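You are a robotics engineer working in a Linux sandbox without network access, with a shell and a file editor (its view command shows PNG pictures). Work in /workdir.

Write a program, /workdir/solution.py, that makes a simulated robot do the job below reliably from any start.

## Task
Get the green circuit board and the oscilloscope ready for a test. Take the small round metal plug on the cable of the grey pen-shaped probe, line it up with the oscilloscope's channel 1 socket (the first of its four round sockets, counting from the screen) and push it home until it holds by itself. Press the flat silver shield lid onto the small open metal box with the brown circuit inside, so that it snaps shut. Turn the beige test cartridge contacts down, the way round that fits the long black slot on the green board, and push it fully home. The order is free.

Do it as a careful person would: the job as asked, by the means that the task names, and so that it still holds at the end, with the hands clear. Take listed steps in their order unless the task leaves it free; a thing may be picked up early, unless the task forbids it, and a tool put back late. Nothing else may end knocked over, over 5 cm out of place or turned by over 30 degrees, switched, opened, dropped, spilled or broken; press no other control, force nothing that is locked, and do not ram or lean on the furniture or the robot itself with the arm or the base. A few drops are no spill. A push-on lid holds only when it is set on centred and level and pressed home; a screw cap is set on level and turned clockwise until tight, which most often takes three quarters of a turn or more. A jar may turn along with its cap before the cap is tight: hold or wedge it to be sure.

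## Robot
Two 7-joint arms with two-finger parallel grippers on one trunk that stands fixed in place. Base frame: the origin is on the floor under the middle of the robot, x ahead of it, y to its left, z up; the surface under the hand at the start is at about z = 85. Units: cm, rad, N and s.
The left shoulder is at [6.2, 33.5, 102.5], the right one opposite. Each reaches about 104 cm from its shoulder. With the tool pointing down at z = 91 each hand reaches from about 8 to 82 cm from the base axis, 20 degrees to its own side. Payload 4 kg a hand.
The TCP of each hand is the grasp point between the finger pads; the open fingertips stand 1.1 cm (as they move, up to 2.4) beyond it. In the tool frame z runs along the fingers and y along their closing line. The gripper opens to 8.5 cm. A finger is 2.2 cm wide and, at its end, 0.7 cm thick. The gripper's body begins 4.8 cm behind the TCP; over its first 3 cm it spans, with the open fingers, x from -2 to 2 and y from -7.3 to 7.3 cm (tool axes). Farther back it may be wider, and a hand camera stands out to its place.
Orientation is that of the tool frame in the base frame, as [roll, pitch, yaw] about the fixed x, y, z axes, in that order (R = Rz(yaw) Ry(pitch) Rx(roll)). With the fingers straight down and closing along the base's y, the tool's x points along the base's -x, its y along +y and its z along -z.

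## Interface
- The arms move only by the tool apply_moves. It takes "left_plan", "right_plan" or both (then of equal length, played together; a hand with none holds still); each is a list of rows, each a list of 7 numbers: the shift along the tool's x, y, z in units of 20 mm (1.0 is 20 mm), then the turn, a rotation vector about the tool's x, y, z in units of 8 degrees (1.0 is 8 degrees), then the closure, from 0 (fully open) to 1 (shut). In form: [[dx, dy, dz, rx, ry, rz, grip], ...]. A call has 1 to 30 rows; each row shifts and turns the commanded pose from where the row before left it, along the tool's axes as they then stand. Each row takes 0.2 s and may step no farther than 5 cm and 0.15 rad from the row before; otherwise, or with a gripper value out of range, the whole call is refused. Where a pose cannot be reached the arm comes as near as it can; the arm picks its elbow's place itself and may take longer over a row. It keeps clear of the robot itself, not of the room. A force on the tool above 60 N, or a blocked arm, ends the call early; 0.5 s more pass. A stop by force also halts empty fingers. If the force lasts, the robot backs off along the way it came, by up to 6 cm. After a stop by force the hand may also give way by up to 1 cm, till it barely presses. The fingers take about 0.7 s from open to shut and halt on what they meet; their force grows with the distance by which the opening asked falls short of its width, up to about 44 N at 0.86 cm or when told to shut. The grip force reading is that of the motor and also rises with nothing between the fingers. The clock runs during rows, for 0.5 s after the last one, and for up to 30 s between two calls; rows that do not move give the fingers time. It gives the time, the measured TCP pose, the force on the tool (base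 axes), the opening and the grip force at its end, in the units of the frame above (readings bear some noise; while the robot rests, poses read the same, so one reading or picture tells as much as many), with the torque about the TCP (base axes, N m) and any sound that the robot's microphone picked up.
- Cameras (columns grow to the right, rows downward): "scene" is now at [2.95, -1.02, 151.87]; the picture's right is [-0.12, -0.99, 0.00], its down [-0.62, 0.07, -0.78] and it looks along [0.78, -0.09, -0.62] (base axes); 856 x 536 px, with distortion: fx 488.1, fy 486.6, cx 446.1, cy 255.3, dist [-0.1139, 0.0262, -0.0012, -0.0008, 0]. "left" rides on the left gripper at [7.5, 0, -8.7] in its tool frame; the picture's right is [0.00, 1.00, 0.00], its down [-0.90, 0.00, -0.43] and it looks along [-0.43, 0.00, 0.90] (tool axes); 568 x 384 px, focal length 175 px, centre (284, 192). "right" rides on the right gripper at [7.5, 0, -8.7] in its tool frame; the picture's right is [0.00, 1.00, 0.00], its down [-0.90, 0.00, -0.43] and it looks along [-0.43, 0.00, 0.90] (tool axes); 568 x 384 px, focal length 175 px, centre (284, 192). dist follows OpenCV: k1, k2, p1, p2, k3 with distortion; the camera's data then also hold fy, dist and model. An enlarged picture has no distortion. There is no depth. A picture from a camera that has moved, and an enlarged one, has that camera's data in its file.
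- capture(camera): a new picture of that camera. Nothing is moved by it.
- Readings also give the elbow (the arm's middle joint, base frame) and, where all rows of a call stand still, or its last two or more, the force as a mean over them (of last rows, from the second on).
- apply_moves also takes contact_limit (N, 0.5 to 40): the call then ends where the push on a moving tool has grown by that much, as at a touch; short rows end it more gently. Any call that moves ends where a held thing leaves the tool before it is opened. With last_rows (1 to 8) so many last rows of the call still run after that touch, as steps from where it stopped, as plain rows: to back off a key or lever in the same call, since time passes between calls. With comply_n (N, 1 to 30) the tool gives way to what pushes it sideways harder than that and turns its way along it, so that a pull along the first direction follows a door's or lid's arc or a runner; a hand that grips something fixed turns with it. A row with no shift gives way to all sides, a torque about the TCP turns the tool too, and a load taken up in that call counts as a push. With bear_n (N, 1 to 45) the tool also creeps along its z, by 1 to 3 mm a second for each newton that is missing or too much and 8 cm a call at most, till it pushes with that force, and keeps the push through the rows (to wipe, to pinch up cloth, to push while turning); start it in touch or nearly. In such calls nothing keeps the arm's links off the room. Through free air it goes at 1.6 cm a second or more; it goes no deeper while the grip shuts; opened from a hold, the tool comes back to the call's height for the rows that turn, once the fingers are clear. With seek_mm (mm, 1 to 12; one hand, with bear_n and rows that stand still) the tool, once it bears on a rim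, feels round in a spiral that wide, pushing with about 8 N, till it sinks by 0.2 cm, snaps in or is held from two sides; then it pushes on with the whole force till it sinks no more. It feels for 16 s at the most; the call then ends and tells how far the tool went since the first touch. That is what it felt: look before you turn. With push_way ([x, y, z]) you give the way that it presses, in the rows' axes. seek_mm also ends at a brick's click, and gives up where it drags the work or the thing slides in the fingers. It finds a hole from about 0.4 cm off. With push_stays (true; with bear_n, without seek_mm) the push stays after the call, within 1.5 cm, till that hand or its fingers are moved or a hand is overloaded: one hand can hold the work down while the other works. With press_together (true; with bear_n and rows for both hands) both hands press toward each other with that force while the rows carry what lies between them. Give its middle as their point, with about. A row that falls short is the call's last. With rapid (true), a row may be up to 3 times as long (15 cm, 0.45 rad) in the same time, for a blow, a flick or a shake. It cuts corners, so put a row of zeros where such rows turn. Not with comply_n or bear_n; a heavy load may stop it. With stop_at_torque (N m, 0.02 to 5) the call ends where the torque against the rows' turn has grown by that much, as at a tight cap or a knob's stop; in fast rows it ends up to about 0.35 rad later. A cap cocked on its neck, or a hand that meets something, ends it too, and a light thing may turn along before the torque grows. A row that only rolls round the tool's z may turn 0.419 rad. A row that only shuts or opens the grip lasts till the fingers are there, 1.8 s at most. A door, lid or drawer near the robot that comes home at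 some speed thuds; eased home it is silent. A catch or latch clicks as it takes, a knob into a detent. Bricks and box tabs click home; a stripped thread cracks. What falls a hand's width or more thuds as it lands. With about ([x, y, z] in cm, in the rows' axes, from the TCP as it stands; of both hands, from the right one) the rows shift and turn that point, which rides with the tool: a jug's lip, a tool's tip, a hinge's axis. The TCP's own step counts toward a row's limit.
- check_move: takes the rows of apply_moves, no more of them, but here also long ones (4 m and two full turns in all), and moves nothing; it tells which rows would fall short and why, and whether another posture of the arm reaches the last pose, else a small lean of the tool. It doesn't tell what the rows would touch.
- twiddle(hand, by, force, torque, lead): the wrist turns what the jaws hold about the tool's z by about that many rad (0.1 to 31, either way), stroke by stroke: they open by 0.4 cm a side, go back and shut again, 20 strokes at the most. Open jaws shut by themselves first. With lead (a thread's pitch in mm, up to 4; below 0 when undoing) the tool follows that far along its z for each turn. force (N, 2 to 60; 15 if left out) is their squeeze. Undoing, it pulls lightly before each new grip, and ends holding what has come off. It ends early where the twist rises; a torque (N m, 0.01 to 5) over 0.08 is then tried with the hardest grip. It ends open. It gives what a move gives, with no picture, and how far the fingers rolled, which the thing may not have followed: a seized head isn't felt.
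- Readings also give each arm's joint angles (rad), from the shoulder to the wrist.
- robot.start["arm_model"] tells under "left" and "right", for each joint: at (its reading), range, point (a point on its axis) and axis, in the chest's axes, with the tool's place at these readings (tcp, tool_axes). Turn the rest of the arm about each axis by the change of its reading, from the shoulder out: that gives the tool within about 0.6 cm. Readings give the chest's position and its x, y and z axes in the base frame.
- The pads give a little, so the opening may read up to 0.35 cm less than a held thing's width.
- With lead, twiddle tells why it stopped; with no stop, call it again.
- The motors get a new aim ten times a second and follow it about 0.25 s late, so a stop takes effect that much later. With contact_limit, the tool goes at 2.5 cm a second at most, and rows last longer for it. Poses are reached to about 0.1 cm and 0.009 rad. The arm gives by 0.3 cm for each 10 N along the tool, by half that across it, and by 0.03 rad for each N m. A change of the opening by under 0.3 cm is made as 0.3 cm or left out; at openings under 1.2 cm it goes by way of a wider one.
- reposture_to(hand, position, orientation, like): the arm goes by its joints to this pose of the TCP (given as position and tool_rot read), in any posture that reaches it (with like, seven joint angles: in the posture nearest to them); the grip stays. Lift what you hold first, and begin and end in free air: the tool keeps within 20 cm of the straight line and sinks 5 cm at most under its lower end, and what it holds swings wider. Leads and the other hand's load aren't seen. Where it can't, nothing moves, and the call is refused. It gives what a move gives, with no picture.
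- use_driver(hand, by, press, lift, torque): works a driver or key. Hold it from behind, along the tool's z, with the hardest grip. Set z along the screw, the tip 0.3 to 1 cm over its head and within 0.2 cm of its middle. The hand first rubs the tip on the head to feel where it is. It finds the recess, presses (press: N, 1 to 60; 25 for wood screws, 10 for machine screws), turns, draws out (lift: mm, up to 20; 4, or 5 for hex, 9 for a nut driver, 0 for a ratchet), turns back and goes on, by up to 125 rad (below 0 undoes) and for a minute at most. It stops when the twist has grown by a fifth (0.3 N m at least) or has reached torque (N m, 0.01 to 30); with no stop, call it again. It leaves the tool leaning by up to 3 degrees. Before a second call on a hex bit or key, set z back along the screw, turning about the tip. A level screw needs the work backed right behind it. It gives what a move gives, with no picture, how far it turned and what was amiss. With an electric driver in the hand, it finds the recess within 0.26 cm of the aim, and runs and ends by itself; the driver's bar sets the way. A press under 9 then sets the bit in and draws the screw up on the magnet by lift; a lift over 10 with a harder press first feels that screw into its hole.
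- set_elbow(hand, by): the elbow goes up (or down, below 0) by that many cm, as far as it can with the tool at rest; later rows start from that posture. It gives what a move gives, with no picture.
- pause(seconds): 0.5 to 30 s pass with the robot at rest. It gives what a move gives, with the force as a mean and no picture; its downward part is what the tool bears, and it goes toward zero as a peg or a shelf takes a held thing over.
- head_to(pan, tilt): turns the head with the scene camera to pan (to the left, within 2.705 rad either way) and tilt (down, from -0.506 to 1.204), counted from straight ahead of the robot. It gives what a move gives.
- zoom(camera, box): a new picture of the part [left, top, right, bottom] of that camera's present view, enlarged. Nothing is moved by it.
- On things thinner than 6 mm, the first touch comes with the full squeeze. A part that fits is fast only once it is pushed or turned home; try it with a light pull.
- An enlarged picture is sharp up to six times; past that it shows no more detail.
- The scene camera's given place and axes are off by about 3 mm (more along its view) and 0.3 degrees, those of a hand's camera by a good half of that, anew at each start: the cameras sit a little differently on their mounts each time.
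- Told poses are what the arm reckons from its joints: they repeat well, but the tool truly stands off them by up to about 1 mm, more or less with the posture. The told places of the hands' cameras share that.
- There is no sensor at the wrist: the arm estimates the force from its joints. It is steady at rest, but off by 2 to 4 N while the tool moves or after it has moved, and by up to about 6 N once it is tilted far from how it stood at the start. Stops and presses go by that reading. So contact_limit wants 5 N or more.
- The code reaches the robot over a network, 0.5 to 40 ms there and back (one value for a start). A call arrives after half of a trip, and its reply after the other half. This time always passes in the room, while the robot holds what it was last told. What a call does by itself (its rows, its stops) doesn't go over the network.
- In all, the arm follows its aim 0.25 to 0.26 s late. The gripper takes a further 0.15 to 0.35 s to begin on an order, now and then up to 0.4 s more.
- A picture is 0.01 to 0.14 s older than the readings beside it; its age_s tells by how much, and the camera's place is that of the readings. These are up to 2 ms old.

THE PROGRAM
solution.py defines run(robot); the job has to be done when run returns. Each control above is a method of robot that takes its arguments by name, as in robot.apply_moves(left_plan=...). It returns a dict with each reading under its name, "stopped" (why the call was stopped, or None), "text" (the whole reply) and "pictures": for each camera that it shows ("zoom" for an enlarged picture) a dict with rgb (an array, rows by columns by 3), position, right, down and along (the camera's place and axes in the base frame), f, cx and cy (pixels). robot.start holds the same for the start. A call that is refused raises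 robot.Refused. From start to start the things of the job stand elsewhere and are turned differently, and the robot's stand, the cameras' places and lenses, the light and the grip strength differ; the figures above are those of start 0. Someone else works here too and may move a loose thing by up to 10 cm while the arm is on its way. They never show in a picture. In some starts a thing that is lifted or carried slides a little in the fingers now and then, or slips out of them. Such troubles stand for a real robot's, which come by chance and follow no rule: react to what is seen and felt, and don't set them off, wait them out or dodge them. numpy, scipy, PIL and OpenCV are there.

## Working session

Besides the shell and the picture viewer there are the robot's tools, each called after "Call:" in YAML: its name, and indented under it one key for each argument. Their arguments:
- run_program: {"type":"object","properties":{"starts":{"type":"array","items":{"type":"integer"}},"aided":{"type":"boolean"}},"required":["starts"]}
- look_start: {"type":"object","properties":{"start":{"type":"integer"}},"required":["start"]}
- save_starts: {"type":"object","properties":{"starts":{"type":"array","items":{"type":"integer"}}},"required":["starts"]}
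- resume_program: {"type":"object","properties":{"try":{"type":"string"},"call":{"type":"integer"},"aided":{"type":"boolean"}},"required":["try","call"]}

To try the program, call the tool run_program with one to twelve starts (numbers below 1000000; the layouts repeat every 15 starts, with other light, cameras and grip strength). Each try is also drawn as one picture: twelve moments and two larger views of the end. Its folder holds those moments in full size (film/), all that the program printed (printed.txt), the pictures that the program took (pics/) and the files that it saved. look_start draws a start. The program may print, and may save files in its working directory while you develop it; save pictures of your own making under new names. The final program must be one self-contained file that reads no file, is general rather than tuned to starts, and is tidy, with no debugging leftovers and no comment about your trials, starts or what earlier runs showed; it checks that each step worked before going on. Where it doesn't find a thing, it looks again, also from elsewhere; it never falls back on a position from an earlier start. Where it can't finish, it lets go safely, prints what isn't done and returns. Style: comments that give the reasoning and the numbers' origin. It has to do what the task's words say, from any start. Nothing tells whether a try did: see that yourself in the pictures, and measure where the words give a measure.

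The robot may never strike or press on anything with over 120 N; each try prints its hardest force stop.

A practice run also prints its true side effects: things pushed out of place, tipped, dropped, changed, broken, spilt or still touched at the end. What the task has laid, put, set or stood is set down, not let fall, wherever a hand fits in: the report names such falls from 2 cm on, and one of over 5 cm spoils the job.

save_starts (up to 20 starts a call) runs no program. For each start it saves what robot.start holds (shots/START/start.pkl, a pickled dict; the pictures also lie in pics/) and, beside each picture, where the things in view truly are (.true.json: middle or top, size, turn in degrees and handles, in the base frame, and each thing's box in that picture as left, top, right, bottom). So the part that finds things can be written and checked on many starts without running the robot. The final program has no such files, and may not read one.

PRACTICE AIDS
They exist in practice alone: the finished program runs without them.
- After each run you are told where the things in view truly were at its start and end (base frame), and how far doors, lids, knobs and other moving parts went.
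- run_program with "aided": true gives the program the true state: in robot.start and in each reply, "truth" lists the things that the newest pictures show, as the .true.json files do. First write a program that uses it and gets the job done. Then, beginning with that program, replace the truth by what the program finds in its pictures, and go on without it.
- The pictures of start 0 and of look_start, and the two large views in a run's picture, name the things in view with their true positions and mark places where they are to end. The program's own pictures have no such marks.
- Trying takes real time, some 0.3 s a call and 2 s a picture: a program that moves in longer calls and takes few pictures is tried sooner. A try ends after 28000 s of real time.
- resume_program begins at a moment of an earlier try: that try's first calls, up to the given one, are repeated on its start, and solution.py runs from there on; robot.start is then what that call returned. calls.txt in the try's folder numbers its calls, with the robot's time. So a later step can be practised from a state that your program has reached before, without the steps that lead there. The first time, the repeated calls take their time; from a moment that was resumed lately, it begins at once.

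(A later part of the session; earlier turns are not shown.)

Call:
run_program:
  starts: [60,61,62,63,64,66,67,68,69,70,71,72]

```text
start 60: the program ran to its end; ended at 129 s after 97 calls; force stops 0; side effects: none; picture: runs/024_start60/film.png
truly, at the start (base frame, cm): probe plug middle [71.3, -54.0, 85.7], turned -90.0 degrees; oscilloscope middle [96.7, 7.8, 94.3], turned -90.0 degrees; modulator box middle [64.5, 37.0, 86.4], turned -173.0 degrees; circuit board middle [57.8, 4.2, 86.3], turned -84.0 degrees; scrap tin middle [48.5, -14.0, 87.0], turned -90.0 degrees; board power switch middle [47.0, 10.9, 87.3], slid to 0.0 (shut 0.0, open 0.5)
truly, at the end (base frame, cm): probe plug middle [71.3, -54.0, 85.7], turned -90.0 degrees; oscilloscope middle [96.7, 7.8, 94.3], turned -90.0 degrees; modulator box middle [64.5, 37.0, 86.4], turned -173.0 degrees; circuit board middle [57.8, 4.2, 86.3], turned -84.0 degrees; shield lid middle [64.5, 37.3, 87.5], turned -173.0 degrees; channel switch middle [64.7, 34.6, 86.5], slid to 0.0 (shut 0.0, open 0.4); power connector middle [64.7, 25.2, 86.2], turned 109.0 degrees; pulled capacitor middle [57.8, 22.3, 85.5], turned -127.0 degrees; pulled capacitor middle [56.0, 19.9, 85.5], turned -56.0 degrees; grid mat middle [68.0, 24.5, 85.1], turned -90.0 degrees; wire middle [60.9, 19.7, 85.6]; wire middle [61.0, 18.7, 85.6]; wire middle [61.2, 18.9, 85.4]; wire middle [61.7, 18.6, 85.4]; pulled capacitor middle [57.1, 17.3, 85.5], turned 129.0 degrees; pulled capacitor middle [54.6, 16.8, 85.5], turned 105.0 degrees
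truly, parts that move: board power switch slides from 0 (shut) to 5 (open) mm: 0 at the start, 0 to 0 on the way, 0 at the end; output button slides from 0 (shut) to 2 (open) mm: -0 at the start, -0 to -0 on the way, -0 at the end; channel switch slides from 0 (shut) to 4 (open) mm: -0 at the start, -0 to -0 on the way, 0 at the end
 53.2 #38 STAGED DROP ('lid', 0.5, 0.4, 8) [64.85 37.79 90.88]
 55.3 #40 Trouble: staged drop.
123.4 #93 result True

start 61: the program ran to its end; ended at 192 s after 132 calls; force stops 0; side effects: none; picture: runs/024_start61/film.png
truly, at the start (base frame, cm): probe plug middle [71.3, -54.0, 85.7], turned -90.0 degrees; oscilloscope middle [96.7, 7.8, 94.3], turned -90.0 degrees; modulator box middle [52.3, 31.7, 86.4], turned 60.0 degrees; circuit board middle [66.7, 5.6, 86.3], turned -90.0 degrees; scrap tin middle [48.5, -14.0, 87.0], turned -90.0 degrees; reset button middle [56.5, -1.7, 86.7], slid to -0.0 (shut 0.0, open 0.2)
truly, at the end (base frame, cm): probe plug middle [71.3, -54.0, 85.7], turned -90.0 degrees; oscilloscope middle [96.7, 7.8, 94.3], turned -90.0 degrees; modulator box middle [52.4, 31.8, 86.4], turned 60.0 degrees; circuit board middle [66.7, 5.6, 86.3], turned -90.0 degrees; shield lid middle [52.6, 31.6, 87.5], turned 60.0 degrees; channel switch middle [50.3, 33.2, 86.5], slid to 0.0 (shut 0.0, open 0.4); pulled capacitor middle [56.0, 19.9, 85.5], turned -56.0 degrees; pulled capacitor middle [54.6, 16.8, 85.5], turned 105.0 degrees; pulled capacitor middle [57.1, 17.3, 85.5], turned 129.0 degrees; pulled capacitor middle [59.8, 19.8, 85.5], turned -178.0 degrees; board power switch middle [56.6, 13.3, 87.3], slid to 0.0 (shut 0.0, open 0.5); pulled capacitor middle [60.0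, 17.5, 85.5], turned -154.0 degrees; grid mat middle [68.0, 24.5, 85.1], turned -90.0 degrees; new carbon filter middle [34.0, -63.8, 85.6], turned 0.0 degrees; wire middle [71.3, 20.7, 85.4]; wire middle [71.4, 19.7, 85.4]
truly, parts that move: reset button slides from 0 (shut) to 2 (open) mm: -0 at the start, -0 to -0 on the way, -0 at the end; channel switch slides from 0 (shut) to 4 (open) mm: 0 at the start, 0 to 0 on the way, 0 at the end; output button slides from 0 (shut) to 2 (open) mm: -0 at the start, -0 to -0 on the way, -0 at the end; board power switch slides from 0 (shut) to 5 (open) mm: 0 at the start, 0 to 0 on the way, 0 at the end
 53.3 #38 STAGED DROP ('lid', 0, 3.7, 10) [55.67 29.86 90.9 ]
 55.5 #40 Trouble: staged drop.
186.0 #128 result True

start 62: the program ran to its end; ended at 179 s after 127 calls; force stops 0; side effects: none; picture: runs/024_start62/film.png
truly, at the start (base frame, cm): probe plug middle [71.3, -59.0, 85.7], turned -90.0 degrees; oscilloscope middle [96.7, 2.8, 94.3], turned -90.0 degrees; modulator box middle [63.5, 29.4, 86.4], turned -178.0 degrees; circuit board middle [66.7, 0.6, 86.3], turned -90.0 degrees; scrap tin middle [48.5, -19.0, 87.0], turned -90.0 degrees
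truly, at the end (base frame, cm): probe plug middle [71.3, -59.0, 85.7], turned -90.0 degrees; oscilloscope middle [96.7, 2.8, 94.3], turned -90.0 degrees; modulator box middle [63.6, 29.4, 86.4], turned -178.0 degrees; circuit board middle [66.7, 0.6, 86.3], turned -90.0 degrees; shield lid middle [63.5, 29.7, 87.5], turned -178.0 degrees; grid mat middle [68.0, 19.5, 85.1], turned -90.0 degrees; board power switch middle [56.6, 8.3, 87.3], slid to 0.0 (shut 0.0, open 0.5); wire middle [71.3, 15.7, 85.4]; power connector middle [75.7, 20.8, 86.2], turned 103.0 degrees; wire middle [71.4, 14.7, 85.4]; wire middle [71.6, 14.9, 85.4]; wire middle [72.0, 14.5, 85.4]; supply lead middle [69.7, 49.0, 85.5]; supply lead plug middle [79.5, 35.1, 86.1], turned 180.0 degrees; new carbon filter middle [34.0, -68.8, 85.6], turned 0.0 degrees; meter probe middle [63.1, 61.3, 85.5], turned 0.0 degrees
truly, parts that move: output button slides from 0 (shut) to 2 (open) mm: -0 at the start, -0 to -0 on the way, -0 at the end; channel switch slides from 0 (shut) to 4 (open) mm: 0 at the start, 0 to 0 on the way, 0 at the end; reset button slides from 0 (shut) to 2 (open) mm: -0 at the start, -0 to -0 on the way, -0 at the end; board power switch slides from 0 (shut) to 5 (open) mm: 0 at the start, 0 to 0 on the way, 0 at the end
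 53.9 #38 STAGED DROP ('lid', 4.7, 0.5, 5) [68.15 30.17 90.83]
 55.9 #40 Trouble: staged drop.
173.5 #123 result True

start 63: the program ran to its end; ended at 244 s after 168 calls; force stops 0; side effects: none; picture: runs/024_start63/film.png
truly, at the start (base frame, cm): probe plug middle [71.3, -54.0, 85.7], turned -90.0 degrees; oscilloscope middle [96.7, 7.8, 94.3], turned -90.0 degrees; modulator box middle [48.9, 9.5, 86.4], turned 100.0 degrees; circuit board middle [66.7, 5.6, 86.3], turned -90.0 degrees; scrap tin middle [48.5, -14.0, 87.0], turned -90.0 degrees; reset button middle [56.5, -1.7, 86.7], slid to -0.0 (shut 0.0, open 0.2); board power switch middle [56.6, 13.3, 87.3], slid to 0.0 (shut 0.0, open 0.5); pulled capacitor middle [56.0, 19.9, 85.5], turned -56.0 degrees
truly, at the end (base frame, cm): probe plug middle [71.3, -54.0, 85.7], turned -90.0 degrees; oscilloscope middle [96.7, 7.8, 94.3], turned -90.0 degrees; modulator box middle [49.0, 9.5, 86.4], turned 99.0 degrees; circuit board middle [66.7, 5.6, 86.3], turned -90.0 degrees; shield lid middle [49.3, 9.6, 87.5], turned 99.0 degrees; board power switch middle [56.6, 13.3, 87.3], slid to 0.0 (shut 0.0, open 0.5); pulled capacitor middle [54.6, 16.8, 85.5], turned 105.0 degrees; pulled capacitor middle [57.1, 17.3, 85.5], turned 129.0 degrees; reset button middle [56.5, -1.7, 86.7], slid to -0.0 (shut 0.0, open 0.2); pulled capacitor middle [56.0, 19.9, 85.5], turned -56.0 degrees; pulled capacitor middle [60.0, 17.5, 85.5], turned -154.0 degrees; pulled capacitor middle [59.8, 19.8, 85.5], turned -178.0 degrees; scrap tin middle [48.5, -14.0, 87.0], turned -90.0 degrees; new carbon filter middle [34.0, -63.8, 85.6], turned 0.0 degrees; grid mat middle [68.0, 24.5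, 85.1], turned -90.0 degrees; power connector middle [75.7, 25.8, 86.2], turned 103.0 degrees
truly, parts that move: reset button slides from 0 (shut) to 2 (open) mm: -0 at the start, -0 to -0 on the way, -0 at the end; board power switch slides from 0 (shut) to 5 (open) mm: 0 at the start, 0 to 0 on the way, 0 at the end; output button slides from 0 (shut) to 2 (open) mm: -0 at the start, -0 to -0 on the way, -0 at the end; oscilloscope power button slides from 0 (shut) to 2 (open) mm: -0 at the start, -0 to -0 on the way, -0 at the end; channel switch slides from 0 (shut) to 4 (open) mm: 0 at the start, 0 to 0 on the way, 0 at the end
 55.7 #38 STAGED DROP ('lid', 3.4, -2.8, 25) [47.04  5.82 90.84]
 57.9 #40 Trouble: staged drop.
161.1 #109 Trouble: stopped in row 6 (left hand): the held thing left the tool; the commanded pose is now the measured one.
237.9 #164 result True

start 64: the program ran to its end; ended at 231 s after 161 calls; force stops 0; side effects: none; picture: runs/024_start64/film.png
truly, at the start (base frame, cm): probe plug middle [71.3, -54.0, 85.7], turned -90.0 degrees; oscilloscope middle [96.7, 7.8, 94.3], turned -90.0 degrees; modulator box middle [47.4, 6.1, 86.4], turned 178.0 degrees; circuit board middle [75.7, 7.9, 86.3], turned 6.0 degrees; scrap tin middle [48.5, -14.0, 87.0], turned -90.0 degrees; power connector middle [54.7, 14.6, 86.2], turned -161.0 degrees
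truly, at the end (base frame, cm): probe plug middle [88.8, 5.8, 88.3], turned -90.0 degrees; oscilloscope middle [96.8, 7.8, 94.3], turned -89.0 degrees; modulator box middle [47.4, 6.0, 86.4], turned 178.0 degrees; circuit board middle [75.7, 5.3, 86.3], turned 6.0 degrees; frequency button middle [91.1, 22.0, 98.4], slid to -0.0 (shut 0.0, open 0.2); test cartridge middle [77.2, -1.1, 89.9], turned 6.0 degrees; peak volts button middle [91.1, 22.0, 96.4], slid to -0.0 (shut 0.0, open 0.2); trace up button middle [91.1, 22.0, 94.4], slid to -0.0 (shut 0.0, open 0.2); auto button middle [91.4, -2.3, 99.2], slid to -0.0 (shut 0.0, open 0.2); volts knob middle [90.8, 1.1, 94.0], turned to 0.0 degrees (shut 0.0, open 270.0); trace down button middle [91.1, 22.0, 92.4], slid to -0.0 (shut 0.0, open 0.2); run stop button middle [91.4, -5.7, 99.2], slid to -0.0 (shut 0.0, open 0.2); timebase knob middle [90.8, -2.7, 94.0], turned to 0.0 degrees (shut 0.0, open 270.0); wire middle [61.5, 10.1, 85.5]; wire middle [61.5, 10.7, 85.4]; wire middle [61.3, 10.2, 85.4]
truly, parts that move: output button slides from 0 (shut) to 2 (open) mm: -0 at the start, -0 to -0 on the way, -0 at the end; voltage dial turns from 0 (shut) to 270 (open) degrees: 0 at the start, 0 to 0 on the way, 0 at the end; channel switch slides from 0 (shut) to 4 (open) mm: -0 at the start, -0 to -0 on the way, -0 at the end; power supply switch turns from 0 (shut) to 24 (open) degrees: -0 at the start, -0 to -0 on the way, -0 at the end; meter dial turns from 0 (shut) to 270 (open) degrees: 0 at the start, 0 to 0 on the way, 0 at the end; volts knob turns from 0 (shut) to 270 (open) degrees: 0 at the start, 0 to 0 on the way, 0 at the end; timebase knob turns from 0 (shut) to 270 (open) degrees: 0 at the start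, 0 to 0 on the way, 0 at the end; auto button slides from 0 (shut) to 2 (open) mm: -0 at the start, -0 to -0 on the way, -0 at the end
230.8 #161 All three steps are done.

start 66: the program ran to its end; ended at 995 s after 786 calls; force stops 0; side effects: none; picture: runs/024_start66/film.png
truly, at the start (base frame, cm): probe plug middle [71.3, -54.0, 85.7], turned -90.0 degrees; oscilloscope middle [96.7, 7.8, 94.3], turned -90.0 degrees; modulator box middle [63.5, 26.3, 86.4], turned 177.0 degrees; circuit board middle [66.7, 5.6, 86.3], turned -90.0 degrees; scrap tin middle [48.5, -14.0, 87.0], turned -90.0 degrees; reset button middle [56.5, -1.7, 86.7], slid to -0.0 (shut 0.0, open 0.2); pulled capacitor middle [54.6, 16.8, 85.5], turned 105.0 degrees; board power switch middle [56.6, 13.3, 87.3], slid to 0.0 (shut 0.0, open 0.5); pulled capacitor middle [56.0, 19.9, 85.5], turned -56.0 degrees
truly, at the end (base frame, cm): probe plug middle [71.3, -54.0, 85.7], turned -90.0 degrees; oscilloscope middle [96.7, 7.8, 94.3], turned -90.0 degrees; modulator box middle [63.5, 26.3, 86.4], turned 177.0 degrees; circuit board middle [66.7, 5.6, 86.3], turned -90.0 degrees; test cartridge middle [58.1, 30.5, 87.1], turned -134.0 degrees; pulled capacitor middle [57.8, 22.3, 85.5], turned -127.0 degrees; pulled capacitor middle [56.0, 19.9, 85.5], turned -56.0 degrees; pulled capacitor middle [60.2, 22.0, 85.5], turned -131.0 degrees; channel switch middle [63.2, 23.9, 86.5], slid to 0.0 (shut 0.0, open 0.4); pulled capacitor middle [54.6, 16.8, 85.5], turned 105.0 degrees; pulled capacitor middle [59.8, 19.8, 85.5], turned -178.0 degrees; pulled capacitor middle [57.1, 17.3, 85.5], turned 129.0 degrees; board power switch middle [56.6,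 13.3, 87.3], slid to 0.0 (shut 0.0, open 0.5); pulled capacitor middle [60.0, 17.5, 85.5], turned -154.0 degrees; grid mat middle [68.0, 24.5, 85.1], turned -90.0 degrees; shield lid middle [72.5, 37.5, 85.4], turned -90.0 degrees
truly, parts that move: reset button slides from 0 (shut) to 2 (open) mm: -0 at the start, -0 to -0 on the way, -0 at the end; board power switch slides from 0 (shut) to 5 (open) mm: 0 at the start, 0 to 0 on the way, 0 at the end; output button slides from 0 (shut) to 2 (open) mm: -0 at the start, -0 to -0 on the way, -0 at the end; voltage dial turns from 0 (shut) to 270 (open) degrees: 0 at the start, 0 to 0 on the way, 0 at the end; extractor switch turns from 0 (shut) to 24 (open) degrees: -0 at the start, -0 to -0 on the way, -0 at the end; trace down button slides from 0 (shut) to 2 (open) mm: -0 at the start, -0 to -0 on the way, -0 at the end; channel switch slides from 0 (shut) to 4 (open) mm: 0 at the start, 0 to 0 on the way, 0 at the end
 57.4 #38 STAGED DROP ('cartL', 0.5) [60.65 29.1  92.74]
 59.6 #40 Trouble: staged drop.
197.5 #150 Trouble: the cartridge cannot be made out.
328.8 #255 Trouble: the cartridge cannot be made out.
459.6 #360 Trouble: the cartridge cannot be made out.
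589.3 #465 Trouble: the cartridge cannot be made out.
719.0 #570 Trouble: the cartridge cannot be made out.
851.0 #675 Trouble: the cartridge cannot be made out.
987.0 #780 Trouble: the cartridge cannot be made out.
990.3 #782 result False

start 67: the program ran to its end; ended at 175 s after 120 calls; force stops 0; side effects: none; picture: runs/024_start67/film.png
truly, at the start (base frame, cm): probe plug middle [71.3, -54.0, 85.7], turned -90.0 degrees; oscilloscope middle [96.7, 7.8, 94.3], turned -90.0 degrees; modulator box middle [51.4, 37.1, 86.4], turned -51.0 degrees; circuit board middle [66.7, 5.6, 86.3], turned -90.0 degrees; scrap tin middle [48.5, -14.0, 87.0], turned -90.0 degrees
truly, at the end (base frame, cm): probe plug middle [71.3, -54.0, 85.7], turned -90.0 degrees; oscilloscope middle [96.7, 7.8, 94.3], turned -90.0 degrees; modulator box middle [51.4, 37.1, 86.4], turned -51.0 degrees; circuit board middle [66.7, 5.7, 86.3], turned -90.0 degrees; test cartridge middle [60.2, 4.9, 89.9], turned -90.0 degrees; board power switch middle [56.7, 13.4, 87.3], slid to 0.0 (shut 0.0, open 0.5); pulled capacitor middle [54.6, 16.8, 85.5], turned 105.0 degrees; pulled capacitor middle [57.1, 17.3, 85.5], turned 129.0 degrees; scrap tin middle [48.5, -14.0, 87.0], turned -90.0 degrees; pulled capacitor middle [60.0, 17.5, 85.5], turned -154.0 degrees; pulled capacitor middle [56.0, 19.9, 85.5], turned -56.0 degrees; pulled capacitor middle [59.8, 19.8, 85.5], turned -178.0 degrees; pulled capacitor middle [57.8, 22.3, 85.5], turned -127.0 degrees; pulled capacitor middle [60.2, 22.0, 85.5], turned -131.0 degrees; iron cord middle [69.6, -16.9, 87.2]; wire middle [71.3, 19.8, 85.4]
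truly, parts that move: channel switch slides from 0 (shut) to 4 (open) mm: 0 at the start, 0 to 0 on the way, 0 at the end; output button slides from 0 (shut) to 2 (open) mm: -0 at the start, -0 to -0 on the way, -0 at the end; voltage dial turns from 0 (shut) to 270 (open) degrees: 0 at the start, 0 to 0 on the way, 0 at the end; extractor switch turns from 0 (shut) to 24 (open) degrees: -0 at the start, -0 to -0 on the way, -0 at the end; board power switch slides from 0 (shut) to 5 (open) mm: 0 at the start, 0 to 0 on the way, 0 at the end; volts knob turns from 0 (shut) to 270 (open) degrees: 0 at the start, 0 to 0 on the way, 0 at the end; timebase knob turns from 0 (shut) to 270 (open) degrees: 0 at the start, 0 to 0 on the way, 0 at the end; reset button slides from 0 (shut) to 2 (open) mm: -0 at the start, -0 to -0 on the way, -0 at the end
 60.5 #38 STAGED DROP ('cartL', 1) [40.19 12.95 93.95]
 62.8 #40 Trouble: staged drop.
169.1 #116 result True

start 68: the program ran to its end; ended at 263 s after 173 calls; force stops 0; side effects: none; picture: runs/024_start68/film.png
truly, at the start (base frame, cm): probe plug middle [71.3, -64.0, 85.7], turned -90.0 degrees; oscilloscope middle [96.6, -2.2, 94.3], turned -90.0 degrees; modulator box middle [47.7, 23.2, 86.4], turned 67.0 degrees; circuit board middle [66.7, -4.4, 86.3], turned -90.0 degrees; scrap tin middle [48.5, -24.0, 87.0], turned -90.0 degrees
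truly, at the end (base frame, cm): probe plug middle [71.3, -64.0, 85.7], turned -90.0 degrees; oscilloscope middle [96.6, -2.2, 94.3], turned -90.0 degrees; modulator box middle [47.7, 23.2, 86.4], turned 67.0 degrees; circuit board middle [66.7, -4.4, 86.3], turned -90.0 degrees; test cartridge middle [39.6, -3.3, 85.8], turned -147.0 degrees; scrap tin middle [48.5, -24.0, 87.0], turned -90.0 degrees
truly, parts that move: channel switch slides from 0 (shut) to 4 (open) mm: 0 at the start, 0 to 0 on the way, 0 at the end; voltage dial turns from 0 (shut) to 270 (open) degrees: 0 at the start, 0 to 0 on the way, 0 at the end; extractor switch turns from 0 (shut) to 24 (open) degrees: -0 at the start, -0 to -0 on the way, -0 at the end; output button slides from 0 (shut) to 2 (open) mm: -0 at the start, -0 to -0 on the way, -0 at the end; eraser start button slides from 0 (shut) to 2 (open) mm: -0 at the start, -0 to -0 on the way, -0 at the end; reset button slides from 0 (shut) to 2 (open) mm: -0 at the start, -0 to -0 on the way, -0 at the end; board power switch slides from 0 (shut) to 5 (open) mm: 0 at the start, 0 to 0 on the way, 0 at the end
 78.9 #51 STAGED DROP ('cartR', 0.45) [48.79 -3.86 95.69]
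 81.1 #53 Trouble: staged drop.
133.5 #92 Trouble: the right hand cannot reach [40. -5. 98.].
139.4 #97 Trouble: the right hand cannot reach [40. -5. 98.].
145.7 #102 Trouble: the right hand cannot reach [40. -5. 98.].
220.2 #147 Trouble: the right hand cannot reach [40. -5. 98.].
231.5 #152 Trouble: the right hand cannot reach [40. -5. 98.].
241.7 #157 Trouble: the right hand cannot reach [40. -5. 98.].
248.1 #162 Trouble: the right hand cannot reach [40. -5. 98.].
257.6 #169 result False

start 69: the program ran to its end; ended at 651 s after 432 calls; force stops 0; side effects: none; picture: runs/024_start69/film.png
truly, at the start (base frame, cm): probe plug middle [71.3, -54.0, 85.7], turned -90.0 degrees; oscilloscope middle [96.7, 7.8, 94.3], turned -90.0 degrees; modulator box middle [65.1, 37.3, 86.4], turned -142.0 degrees; circuit board middle [66.7, 5.6, 86.3], turned -90.0 degrees; scrap tin middle [48.5, -14.0, 87.0], turned -90.0 degrees; board power switch middle [56.6, 13.3, 87.3], slid to 0.0 (shut 0.0, open 0.5)
truly, at the end (base frame, cm): probe plug middle [71.3, -54.0, 85.7], turned -90.0 degrees; oscilloscope middle [96.7, 7.8, 94.3], turned -90.0 degrees; modulator box middle [65.1, 37.3, 86.4], turned -142.0 degrees; circuit board middle [66.7, 5.6, 86.3], turned -90.0 degrees; test cartridge middle [60.4, -1.4, 89.2], turned -89.0 degrees; reset button middle [56.5, -1.7, 86.7], slid to -0.0 (shut 0.0, open 0.2); board power switch middle [56.6, 13.3, 87.3], slid to 0.0 (shut 0.0, open 0.5); pulled capacitor middle [54.6, 16.8, 85.5], turned 105.0 degrees; pulled capacitor middle [57.1, 17.3, 85.5], turned 129.0 degrees; scrap tin middle [48.5, -14.0, 87.0], turned -90.0 degrees; iron cord middle [69.6, -16.9, 87.2]; grid mat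 middle [68.0, 24.5, 85.1], turned -90.0 degrees; new carbon filter middle [34.0, -63.8, 85.6], turned 0.0 degrees; soldering mat middle [70.1, -22.9, 85.2], turned -90.0 degrees; power connector middle [75.7, 25.8, 86.2], turned 103.0 degrees; auto button middle [91.1, -2.3, 99.2], slid to -0.0 (shut 0.0, open 0.2)
truly, parts that move: board power switch slides from 0 (shut) to 5 (open) mm: 0 at the start, 0 to 0 on the way, 0 at the end; output button slides from 0 (shut) to 2 (open) mm: -0 at the start, -0 to -0 on the way, -0 at the end; voltage dial turns from 0 (shut) to 270 (open) degrees: 0 at the start, 0 to 0 on the way, 0 at the end; extractor switch turns from 0 (shut) to 24 (open) degrees: -0 at the start, -0 to -0 on the way, -0 at the end; timebase knob turns from 0 (shut) to 270 (open) degrees: 0 at the start, 0 to 0 on the way, 0 at the end; auto button slides from 0 (shut) to 2 (open) mm: -0 at the start, -0 to -0 on the way, -0 at the end; run stop button slides from 0 (shut) to 2 (open) mm: -0 at the start, -0 to -0 on the way, -0 at the end; reset button slides from 0 (shut) to 2 (open) mm: -0 at the start, -0 to -0 on the way, -0 at the end
 81.8 #51 STAGED DROP ('cartR', 1) [59.48 -1.25 95.79]
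 84.0 #53 Trouble: staged drop.
156.1 #99 Trouble: the cartridge cannot be made out.
246.5 #161 Trouble: the cartridge cannot be made out.
316.8 #208 Trouble: the cartridge cannot be made out.
408.2 #270 Trouble: the cartridge cannot be made out.
478.7 #317 Trouble: the cartridge cannot be made out.
571.2 #379 Trouble: the cartridge cannot be made out.
642.2 #426 Trouble: the cartridge cannot be made out.
646.5 #428 result False

start 70: the program ran to its end; ended at 447 s after 323 calls; force stops 0; side effects: none; picture: runs/024_start70/film.png
truly, at the start (base frame, cm): probe plug middle [71.3, -49.0, 85.7], turned -90.0 degrees; oscilloscope middle [96.7, 12.8, 94.3], turned -90.0 degrees; modulator box middle [63.7, 36.0, 86.4], turned 104.0 degrees; circuit board middle [66.7, 10.6, 86.3], turned -90.0 degrees; scrap tin middle [48.5, -9.0, 87.0], turned -90.0 degrees
truly, at the end (base frame, cm): probe plug middle [37.0, -19.5, 85.7], turned -180.0 degrees; oscilloscope middle [96.7, 12.8, 94.3], turned -90.0 degrees; modulator box middle [63.7, 36.0, 86.4], turned 104.0 degrees; circuit board middle [66.7, 10.6, 86.3], turned -90.0 degrees; new carbon filter middle [34.0, -58.7, 85.6], turned 0.0 degrees; probe cable middle [51.3, -33.9, 85.9]; flux brush middle [59.8, -56.0, 86.0], turned 0.0 degrees; pliers middle [58.1, -62.3, 85.8], turned 0.0 degrees; scrap tin middle [48.5, -9.0, 87.0], turned -90.0 degrees; oscilloscope probe middle [67.6, -36.0, 85.5], turned -1.0 degrees; cross screwdriver middle [59.0, -67.5, 86.5], turned 0.0 degrees
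truly, parts that move: board power switch slides from 0 (shut) to 5 (open) mm: 0 at the start, 0 to 0 on the way, 0 at the end; top tool unit drawer slides from 0 (shut) to 465 (open) mm: 0 at the start, 0 to 0 on the way, 0 at the end; reset button slides from 0 (shut) to 2 (open) mm: -0 at the start, -0 to -0 on the way, -0 at the end; temperature dial turns from 0 (shut) to 270 (open) degrees: 0 at the start, 0 to 0 on the way, 0 at the end; trigger level knob turns from 0 (shut) to 270 (open) degrees: 135 at the start, 135 to 135 on the way, 135 at the end; run stop button slides from 0 (shut) to 2 (open) mm: -0 at the start, -0 to -0 on the way, -0 at the end; timebase knob turns from 0 (shut) to 270 (open) degrees: 0 at the start, 0 to 0 on the way, 0 at the end
 51.4 #36 STAGED DROP ('plug', 1) [ 56.01 -43.03  97.06]
 53.6 #38 Trouble: staged drop.
195.8 #144 Trouble: the right hand cannot reach [66.  9. 98.].
197.7 #146 Trouble: the right hand cannot reach [80. 11. 97.].
199.5 #148 Trouble: the right hand cannot reach [80. 11. 97.].
278.1 #203 Trouble: stopped in row 5 (right hand): the arm was blocked (upper arm on something outside); the commanded pose is now the measur
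332.3 #241 Trouble: stopped in row 5 (right hand): the arm was blocked (upper arm on something outside); the commanded pose is now the measur
386.1 #279 Trouble: stopped in row 5 (right hand): the arm was blocked (upper arm on something outside); the commanded pose is now the measur
439.8 #317 Trouble: stopped in row 5 (right hand): the arm was blocked (upper arm on something outside); the commanded pose is now the measur
442.4 #319 result False

start 71: the program ran to its end; ended at 94 s after 74 calls; force stops 0; side effects: none; picture: runs/024_start71/film.png
truly, at the start (base frame, cm): probe plug middle [71.3, -49.0, 85.7], turned -90.0 degrees; oscilloscope middle [96.7, 12.8, 94.3], turned -90.0 degrees; modulator box middle [52.2, 29.8, 86.4], turned 14.0 degrees; circuit board middle [69.8, 8.7, 86.3], turned -89.0 degrees; scrap tin middle [48.5, -9.0, 87.0], turned -90.0 degrees
truly, at the end (base frame, cm): probe plug middle [58.0, -16.3, 85.9], turned -47.0 degrees; oscilloscope middle [96.7, 12.8, 94.3], turned -90.0 degrees; modulator box middle [52.2, 29.8, 86.4], turned 14.0 degrees; circuit board middle [69.8, 8.7, 86.3], turned -89.0 degrees; reset button middle [59.7, 1.2, 86.7], slid to -0.0 (shut 0.0, open 0.2); scrap tin middle [48.5, -9.0, 87.0], turned -90.0 degrees; iron cord middle [69.6, -11.9, 87.2]; soldering mat middle [70.1, -17.9, 85.2], turned -90.0 degrees; soldering iron middle [73.8, -25.1, 89.6], turned -12.0 degrees; board power switch middle [59.6, 16.2, 87.3], slid to 0.0 (shut 0.0, open 0.5); iron stand middle [75.1, -25.4, 87.8], turned -12.0 degrees; probe cable middle [57.0, -32.8, 85.4]; clear tip cover middle [83.8, -6.4, 85.8], turned -90.0 degrees; glass middle [87.1, -7.9, 89.1], turned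 -90.0 degrees; run stop button middle [91.1, -0.7, 99.2], slid to -0.0 (shut 0.0, open 0.2); auto button middle [91.1, 2.7, 99.2], slid to -0.0 (shut 0.0, open 0.2)
truly, parts that move: channel switch slides from 0 (shut) to 4 (open) mm: 0 at the start, 0 to 0 on the way, 0 at the end; temperature dial turns from 0 (shut) to 270 (open) degrees: 0 at the start, 0 to 0 on the way, 0 at the end; trigger level knob turns from 0 (shut) to 270 (open) degrees: 135 at the start, 135 to 135 on the way, 135 at the end; timebase knob turns from 0 (shut) to 270 (open) degrees: 0 at the start, 0 to 0 on the way, 0 at the end; reset button slides from 0 (shut) to 2 (open) mm: -0 at the start, -0 to -0 on the way, -0 at the end; board power switch slides from 0 (shut) to 5 (open) mm: 0 at the start, 0 to 0 on the way, 0 at the end; run stop button slides from 0 (shut) to 2 (open) mm: -0 at the start, -0 to -0 on the way, -0 at the end; auto button slides from 0 (shut) to 2 (open) mm: -0 at the start, -0 to -0 on the way, -0 at the end
 52.8 #37 STAGED DROP ('plug', 2) [ 55.06 -15.05  97.05]
 55.0 #39 Trouble: staged drop.
 81.1 #58 Trouble: the right hand cannot reach [ 69.   0. 104.].
 82.5 #60 Trouble: the right hand cannot reach [70.  1. 97.].
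 83.9 #62 Trouble: the right hand cannot reach [70.  1. 97.].
 85.3 #64 Trouble: the right hand cannot reach [70.  1. 97.].
 86.7 #66 Trouble: the right hand cannot reach [70.  1. 97.].
 88.2 #68 Trouble: the right hand cannot reach [70.  1. 97.].
 89.6 #70 Trouble: the right hand cannot reach [70.  1. 97.].
 89.6 #70 result False

start 72: the program ran to its end; ended at 98 s after 73 calls; force stops 0; side effects: none; picture: runs/024_start72/film.png
truly, at the start (base frame, cm): probe plug middle [71.3, -54.0, 85.7], turned -90.0 degrees; oscilloscope middle [96.7, 7.8, 94.3], turned -90.0 degrees; modulator box middle [56.5, 33.9, 86.4], turned -31.0 degrees; circuit board middle [66.7, 5.6, 86.3], turned -90.0 degrees; scrap tin middle [48.5, -14.0, 87.0], turned -90.0 degrees; board power switch middle [56.6, 13.3, 87.3], slid to 0.0 (shut 0.0, open 0.5)
truly, at the end (base frame, cm): probe plug middle [69.0, 6.0, 87.4], turned 132.0 degrees; oscilloscope middle [96.7, 7.8, 94.3], turned -90.0 degrees; modulator box middle [56.5, 33.9, 86.4], turned -31.0 degrees; circuit board middle [66.7, 5.6, 86.3], turned -90.0 degrees; scrap tin middle [48.5, -14.0, 87.0], turned -90.0 degrees; board power switch middle [56.6, 13.3, 87.3], slid to 0.0 (shut 0.0, open 0.5); probe cable middle [56.9, -22.0, 85.9]; iron cord middle [69.6, -16.9, 87.2]; soldering mat middle [70.1, -22.9, 85.2], turned -90.0 degrees; wire middle [71.4, 19.7, 85.4]; wire middle [72.0, 19.5, 85.4]; wire middle [71.6, 19.9, 85.4]; wire middle [71.3, 20.7, 85.4]; grid mat middle [68.0, 24.5, 85.1], turned -90.0 degrees; soldering iron middle [73.8, -30.1, 89.6], turned -12.0 degrees; clear tip cover middle [83.8, -11.4, 85.8], turned -90.0 degrees
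truly, parts that move: board power switch slides from 0 (shut) to 5 (open) mm: 0 at the start, 0 to 0 on the way, 0 at the end; alcohol spray trigger turns from 0 (shut) to 20 (open) degrees: -0 at the start, -0 to -0 on the way, -0 at the end; temperature dial turns from 0 (shut) to 270 (open) degrees: 0 at the start, 0 to 0 on the way, 0 at the end; volts knob turns from 0 (shut) to 270 (open) degrees: 0 at the start, 0 to 0 on the way, 0 at the end; timebase knob turns from 0 (shut) to 270 (open) degrees: 0 at the start, 0 to 0 on the way, 0 at the end; trigger level knob turns from 0 (shut) to 270 (open) degrees: 135 at the start, 135 to 135 on the way, 135 at the end; run stop button slides from 0 (shut) to 2 (open) mm: -0 at the start, -0 to -0 on the way, -0 at the end
 53.7 #36 STAGED DROP ('plug', 3) [66.07  4.1  97.97]
 56.0 #38 Trouble: staged drop.
 84.2 #57 Trouble: the right hand cannot reach [ 64.  11. 104.].
 85.7 #59 Trouble: the right hand cannot reach [ 64.  11. 104.].
 87.2 #61 Trouble: the right hand cannot reach [ 64.  11. 104.].
 88.8 #63 Trouble: the right hand cannot reach [ 64.  11. 104.].
 90.3 #65 Trouble: the right hand cannot reach [ 64.  11. 104.].
 91.8 #67 Trouble: the right hand cannot reach [ 64.  11. 104.].
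 93.3 #69 Trouble: the right hand cannot reach [ 64.  11. 104.].
 93.3 #69 result False
```

```bash
cd /workdir/runs; for s in 61 62 63; do echo == $s; sed -n '/STAGED/,/lined up/p' 024_start$s/log.txt | grep -v "force on the tool" | cut -c1-150|head -14; done; grep "board slid" 024_start64/log.txt; for s in 66 69; do echo == $s; sed -n '/STAGED/,$p' 024_start$s/log.txt | head -16 | cut -c1-170; done; for s in 68 70 71 72; do echo == $s; sed -n '/STAGED/,$p' 024_start$s/log.txt | grep -v "force on the tool" | head -$([ $s = 70 ] && echo 42 || echo 12) | cut -c1-240; done
```

```text
== 61
 53.3 #38 STAGED DROP ('lid', 0, 3.7, 10) [55.67 29.86 90.9 ]
 55.5 #40 Trouble: staged drop.
 73.4 locate lid head [56.48 29.94 85.6  46.    1.  ] [0.71 0.71 0.71]
 82.2 locate lid v9 [55.48 30.34 86.7  70.    1.  ] [0.81 0.85 0.84]
 82.2 measure lid v10 None match [0.55 0.54 0.54 0.53]
 85.8 locate lid v11 [55.58 30.34 86.7  72.    1.  ] [0.81 0.86 0.85]
 85.8 measure lid v12 [  55.96   30.28   87.11 -115.02   28.24] match [0.75 0.75 0.53 0.51]
 94.5 measure lid v13 [  55.93   30.19   86.93 -115.06   29.47] match [1. 1. 1. 1.]
104.1 seize lid call 73 opening 7.36 grip 27.9 F [ 0.7 -0.6  1.8] tcp z 88.33 in tool [0.15 0.04 1.4 ]
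105.2 LAY DOWN lid
135.7 locate lid head [35.05 18.4  87.8  90.    1.  ] [0.97 0.97 0.98]
143.0 locate lid v14 [36.95 20.   85.6  90.    1.  ] [1.   0.99 0.93]
144.5 locate lid v15 [36.95 20.   85.6  90.    1.  ] [0.99 0.98 0.93]
144.5 measure lid v16 [36.91 20.02 85.23 90.03  0.  ] match [1. 1. 1. 1.]
== 62
 53.9 #38 STAGED DROP ('lid', 4.7, 0.5, 5) [68.15 30.17 90.83]
 55.9 #40 Trouble: staged drop.
 74.1 locate lid head [68.64 30.11 85.6  84.    1.  ] [0.73 0.72 0.71]
 82.2 locate lid v9 [68.14 30.01 87.8   4.    1.  ] [0.75 0.8  0.92]
 82.2 measure lid v10 [68.2  30.05 87.08  4.91 23.74] match [0.91 0.91 0.91 0.91]
 86.8 measure lid v11 [68.2  30.02 87.09  4.99 23.92] match [0.91 0.91 0.91 0.91]
 96.9 seize lid call 70 opening 5.6 grip 33.2 F [ 0.5  0.1 -0.8] tcp z 88.90 in tool [ 0.14 -0.08  1.81]
 98.0 LAY DOWN lid
124.8 locate lid head [36.64 19.53 85.6  90.    1.  ] [0.99 0.99 0.98]
132.4 locate lid v12 [37.14 20.03 85.6  90.    1.  ] [1.   0.96 0.9 ]
132.4 measure lid v13 [ 37.03  20.01  85.26 -89.85   0.  ] match [1. 1. 1. 1.]
136.8 measure lid v14 [ 36.97  19.99  85.28 -89.9    0.  ] match [1. 1. 1. 1.]
145.4 seize lid call 103 opening 7.35 grip 33.4 F [-0.3  1.1  0.2] tcp z 86.59 in tool [-0.01 -0.03  1.31]
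147.7 grip left lid v15 [-0.04 -0.    0.01] [ 0.16 -0.54 -0.15] match 0.75 71 open 7.35
== 63
 55.7 #38 STAGED DROP ('lid', 3.4, -2.8, 25) [47.04  5.82 90.84]
 57.9 #40 Trouble: staged drop.
 77.1 locate lid head [ 45.52   4.21  87.8  114.     1.  ] [0.75 0.76 0.78]
 87.5 locate lid v9 [ 46.32   4.61  87.8  130.     1.  ] [0.75 0.91 0.96]
 87.5 measure lid v10 [ 46.42   4.62  86.77 -48.34  27.6 ] match [1. 1. 1. 1.]
 91.6 measure lid v11 [ 46.39   4.63  86.79 -48.27  27.74] match [1. 1. 1. 1.]
101.3 seize lid call 70 opening 7.36 grip 20.8 F [0.1 0.6 0.4] tcp z 88.06 in tool [0.12 0.02 1.27]
102.4 LAY DOWN lid
129.5 locate lid head [35.59 18.76 87.8  90.    1.  ] [0.97 0.98 0.98]
136.9 locate lid v12 [37.19 19.96 85.6  90.    1.  ] [1.   0.98 0.93]
138.5 locate lid v13 [37.19 19.96 85.6  90.    1.  ] [1.   0.98 0.92]
138.5 measure lid v14 [ 37.11  19.94  85.28 -90.11   0.  ] match [1. 1. 1. 1.]
142.8 measure lid v15 [ 37.11  19.95  85.29 -90.15   0.  ] match [1. 1. 1. 1.]
150.7 seize lid call 105 opening 7.36 grip 20.6 F [ 0.  -0.4  0.1] tcp z 86.52 in tool [-0.    0.03  1.23]
150.7 board slid [-0.06 -2.72 -0.03] [ 0.9  3.8 -0.7]
== 66
 57.4 #38 STAGED DROP ('cartL', 0.5) [60.65 29.1  92.74]
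 59.6 #40 Trouble: staged drop.
 84.7 locate cartridge head [ 59.66  31.07  85.9  -36.     1.  ] [0.84 0.83 0.82 0.48 0.48 0.49]
 92.4 locate cartridge v7 None [0.42 0.4  0.46 0.47 0.45 0.41]
106.1 locate cartridge head [ 59.56  30.97  85.9  -38.     1.  ] [0.84 0.84 0.83 0.48 0.49 0.49]
113.7 locate cartridge v8 None [0.42 0.41 0.38 0.47 0.45 0.41]
127.3 locate cartridge head [ 57.56  29.97  88.1  -36.     1.  ] [0.62 0.79 0.82 0.39 0.46 0.48]
134.9 locate cartridge v9 None [0.44 0.44 0.42 0.47 0.45 0.43]
148.1 locate cartridge head [ 59.66  31.07  85.9  -36.     1.  ] [0.84 0.83 0.83 0.48 0.49 0.49]
155.5 locate cartridge v10 None [0.42 0.4  0.36 0.47 0.45 0.41]
169.3 locate cartridge head [ 57.66  30.07  88.1  -36.     1.  ] [0.61 0.79 0.83 0.39 0.46 0.48]
176.6 locate cartridge v11 None [0.44 0.44 0.41 0.47 0.45 0.43]
189.9 locate cartridge head [ 59.66  31.07  85.9  -36.     1.  ] [0.84 0.84 0.83 0.48 0.49 0.49]
197.5 locate cartridge v12 None [0.43 0.43 0.39 0.47 0.45 0.41]
197.5 #150 Trouble: the cartridge cannot be made out.
214.5 locate cartridge head [ 59.56  30.97  85.9  -38.     1.  ] [0.84 0.83 0.83 0.48 0.49 0.49]
== 69
 81.8 #51 STAGED DROP ('cartR', 1) [59.48 -1.25 95.79]
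 84.0 #53 Trouble: staged drop.
102.8 locate cartridge head [62.68 -1.52 85.9  -2.    1.  ] [0.87 0.86 0.85 0.62 0.62 0.63]
112.2 locate cartridge v9 [ 58.28  -0.82  85.9  176.    -1.  ] [0.5  0.5  0.49 0.77 0.73 0.69]
118.6 locate cartridge v10 [  62.88   -1.02   85.9  -124.     -1.  ] [0.65 0.6  0.57 0.74 0.71 0.68]
121.8 locate cartridge v11 None [0.53 0.51 0.5  0.54 0.52 0.49]
136.9 locate cartridge head [62.68 -1.52 85.9  -2.    1.  ] [0.88 0.88 0.86 0.63 0.63 0.62]
146.5 locate cartridge v12 [ 58.28  -0.82  85.9  176.    -1.  ] [0.48 0.48 0.5  0.78 0.74 0.69]
152.9 locate cartridge v13 [  62.88   -0.92   85.9  -126.     -1.  ] [0.65 0.6  0.56 0.74 0.71 0.68]
156.1 locate cartridge v14 None [0.51 0.5  0.51 0.55 0.52 0.49]
156.1 #99 Trouble: the cartridge cannot be made out.
174.5 locate cartridge head [62.68 -1.52 85.9  -2.    1.  ] [0.87 0.87 0.86 0.63 0.63 0.63]
183.6 locate cartridge v15 [ 58.08  -0.82  85.9  172.    -1.  ] [0.48 0.46 0.49 0.8  0.76 0.71]
190.1 locate cartridge v16 [ 62.48  -1.02  85.9  180.    -1.  ] [0.66 0.61 0.54 0.81 0.77 0.73]
192.0 locate cartridge v17 [ 61.98  -0.62  85.9  -30.    -1.  ] [0.46 0.46 0.46 0.62 0.58 0.55]
192.0 measure cartridge v18 None match [0.44 0.42 0.41 0.41]
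== 68
 78.9 #51 STAGED DROP ('cartR', 0.45) [48.79 -3.86 95.69]
 81.1 #53 Trouble: staged drop.
 99.2 locate cartridge head [ 51.2  -4.9  85.9 -60.    1. ] [0.79 0.76 0.72 0.52 0.51 0.51]
108.6 locate cartridge v9 [ 50.8  -5.   85.9 -58.    1. ] [0.95 0.84 0.68 0.55 0.55 0.49]
108.6 measure cartridge v10 [ 50.82  -5.02  86.2  -59.22   3.44] match [1. 1. 1. 1.]
112.4 locate cartridge v11 [ 50.92  -5.12  85.9  -60.     1.  ] [0.97 0.87 0.7  0.53 0.54 0.49]
112.4 measure cartridge v12 [ 50.86  -5.03  86.17 -59.39   0.  ] match [0.94 0.94 0.94 0.94]
116.2 measure cartridge v13 [ 50.87  -5.03  86.1  -59.34   0.  ] match [0.94 0.94 0.94 0.94]
124.8 seize cartridge call 86 opening 7.25 grip 36.0 F [ 0.  -1.5  0.2] tcp z 87.71 in tool [-0.53 -0.03  1.58]
127.2 grip left cartridge v14 [-0.   -0.03  0.01] [ 0.3   1.08 -0.11] match 0.81 4 open 7.25
133.5 #92 Trouble: the right hand cannot reach [40. -5. 98.].
139.4 #97 Trouble: the right hand cannot reach [40. -5. 98.].
== 70
 51.4 #36 STAGED DROP ('plug', 1) [ 56.01 -43.03  97.06]
 53.6 #38 Trouble: staged drop.
 75.0 locate plug head [ 56.83 -41.93  85.73  18.     1.  ] [0.91 0.9  0.89]
 82.3 locate plug v8 [ 47.13 -38.53  85.73 -28.     1.  ] [0.8  0.8  0.79]
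 85.0 locate plug v9 None [0.6  0.59 0.58]
 97.9 locate plug head [ 56.73 -41.93  85.73  18.     1.  ] [0.92 0.91 0.9 ]
104.9 locate plug v10 [ 46.53 -39.93  85.73 -30.     1.  ] [0.81 0.81 0.8 ]
107.7 locate plug v11 None [0.57 0.57 0.54]
120.7 locate plug head [ 56.83 -41.93  85.73  18.     1.  ] [0.92 0.91 0.9 ]
127.7 locate plug v12 [ 56.43 -42.03  85.73  26.     1.  ] [0.82 0.81 0.78]
127.7 measure plug v13 [ 56.37 -42.03  85.72  22.52   0.  ] match [0.7  0.67 0.67 0.67]
131.9 measure plug v14 [ 56.52 -41.95  85.94  22.65   0.  ] match [0.7  0.64 0.64 0.48]
140.2 seize plug call 106 opening 1.48 grip 42.5 F [ 0.3 -0.1 -0.8] tcp z 87.70 in tool [-0.08 -0.04  1.76]
141.4 LAY DOWN plug
167.4 locate plug head [ 37.17 -20.21  85.73  94.     1.  ] [0.92 0.91 0.9 ]
177.2 locate plug v15 [ 37.17 -19.91  85.73  92.     1.  ] [0.81 0.77 0.73]
177.2 measure plug v16 [ 37.07 -20.14  85.71  89.98   3.57] match [0.91 0.91 0.91 0.91]
180.5 measure plug v17 [ 37.12 -20.16  85.72  89.87   3.58] match [0.97 0.97 0.97 0.97]
187.4 seize plug call 139 opening 1.52 grip 42.9 F [ 0.7 -1.4 -0.5] tcp z 87.35 in tool [-0.81 -0.01  1.94]
188.6 grip right plug v18 [ 0.05 -0.    0.03] [-0.35  0.36  0.2 ] match 1.00 4 open 1.52
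195.8   call 144   ['right hand out of reach, approached as far as the arm can: row 3 (row 3: joint 1 at its end (1 is at the shoulder); short by 2.7 cm and 0.0 rad)']
195.8 #144 Trouble: the right hand cannot reach [66.  9. 98.].
197.7   call 146   ['right hand out of reach, approached as far as the arm can: row 1 (row 1: joint 1 at its end (1 is at the shoulder); short by 3.8 cm and 0.0 rad)']
197.7 #146 Trouble: the right hand cannot reach [80. 11. 97.].
199.5   call 148   ['right hand out of reach, approached as far as the arm can: row 1 (row 1: joint 1 at its end (1 is at the shoulder); short by 3.0 cm and 0.0 rad)']
199.5 #148 Trouble: the right hand cannot reach [80. 11. 97.].
200.6 LAY DOWN plug
206.4   call 152 STOP stopped in row 2 (right hand): the arm was blocked (upper arm on something outside); the c []
207.9   call 153 STOP stopped in row 5 (right hand): the arm was blocked (upper arm on something outside); the c []
209.0   call 154   ['heard: thud']
225.0 locate plug head [ 34.34 -24.24  85.73  82.     1.  ] [0.93 0.92 0.92]
233.3 locate plug v19 [ 34.34 -24.14  85.73  76.     1.  ] [0.95 0.92 0.88]
233.3 measure plug v20 [ 34.29 -24.15  85.97  76.2    0.  ] match [0.76 0.55 0.52 0.48]
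237.1 measure plug v21 [ 34.32 -24.07  85.97  76.25   0.  ] match [0.7  0.55 0.52 0.52]
245.3 seize plug call 181 opening 1.48 grip 42.3 F [ 0.5 -1.5 -1.3] tcp z 87.51 in tool [-0.05 -0.14  1.54]
246.4 LAY DOWN plug
269.1 locate plug head [ 37.01 -20.16  85.73  94.     1.  ] [0.92 0.92 0.91]
278.1   call 203 STOP stopped in row 5 (right hand): the arm was blocked (upper arm on something outside); the c []
278.1 #203 Trouble: stopped in row 5 (right hand): the arm was blocked (upper arm on something outside); the commanded pose is now the measur
286.7 locate plug v22 [ 36.91 -19.96  85.73  90.     1.  ] [0.96 0.93 0.89]
286.7 measure plug v23 [ 36.95 -19.95  86.01  88.97   0.  ] match [0.85 0.82 0.76 0.64]
290.6 measure plug v24 [ 36.97 -19.91  85.96  88.89   0.  ] match [0.7  0.64 0.61 0.58]
== 71
 52.8 #37 STAGED DROP ('plug', 2) [ 55.06 -15.05  97.05]
 53.9   call 38   ['heard: thud']
 55.0 #39 Trouble: staged drop.
 73.6 locate plug head [  74.5     2.63   87.93 -156.      1.  ] [0.73 0.72 0.75]
 81.1   call 58   ['right hand out of reach, approached as far as the arm can: row 16 (row 16: joint 1 at its end (1 is at the shoulder); short by 1.4 cm and 0.017 rad)']
 81.1 #58 Trouble: the right hand cannot reach [ 69.   0. 104.].
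 82.5   call 60   ['right hand out of reach, approached as far as the arm can: row 1 (row 1: joint 1 at its end (1 is at the shoulder); short by 2.4 cm and 0.017 rad)']
 82.5 #60 Trouble: the right hand cannot reach [70.  1. 97.].
 83.9   call 62   ['right hand out of reach, approached as far as the arm can: row 1 (row 1: joint 1 at its end (1 is at the shoulder); short by 2.3 cm and 0.017 rad)']
 83.9 #62 Trouble: the right hand cannot reach [70.  1. 97.].
 85.3   call 64   ['right hand out of reach, approached as far as the arm can: row 1 (row 1: joint 1 at its end (1 is at the shoulder); short by 2.3 cm and 0.017 rad)']
 85.3 #64 Trouble: the right hand cannot reach [70.  1. 97.].
== 72
 53.7 #36 STAGED DROP ('plug', 3) [66.07  4.1  97.97]
 56.0 #38 Trouble: staged drop.
 75.8 locate plug head [  71.56   13.26   87.93 -162.      1.  ] [0.82 0.82 0.83]
 84.2   call 57   ['right hand out of reach, approached as far as the arm can: row 16 (row 16: joint 1 at its end (1 is at the shoulder); short by 2.2 cm and 0.017 rad)']
 84.2 #57 Trouble: the right hand cannot reach [ 64.  11. 104.].
 85.7   call 59   ['right hand out of reach, approached as far as the arm can: row 1 (row 1: joint 1 at its end (1 is at the shoulder); short by 3.4 cm and 0.035 rad)']
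 85.7 #59 Trouble: the right hand cannot reach [ 64.  11. 104.].
 87.2   call 61   ['right hand out of reach, approached as far as the arm can: row 1 (row 1: joint 1 at its end (1 is at the shoulder); short by 3.4 cm and 0.035 rad)']
 87.2 #61 Trouble: the right hand cannot reach [ 64.  11. 104.].
 88.8   call 63   ['right hand out of reach, approached as far as the arm can: row 1 (row 1: joint 1 at its end (1 is at the shoulder); short by 3.4 cm and 0.035 rad)']
 88.8 #63 Trouble: the right hand cannot reach [ 64.  11. 104.].
 90.3   call 65   ['right hand out of reach, approached as far as the arm can: row 1 (row 1: joint 1 at its end (1 is at the shoulder); short by 3.4 cm and 0.035 rad)']
```

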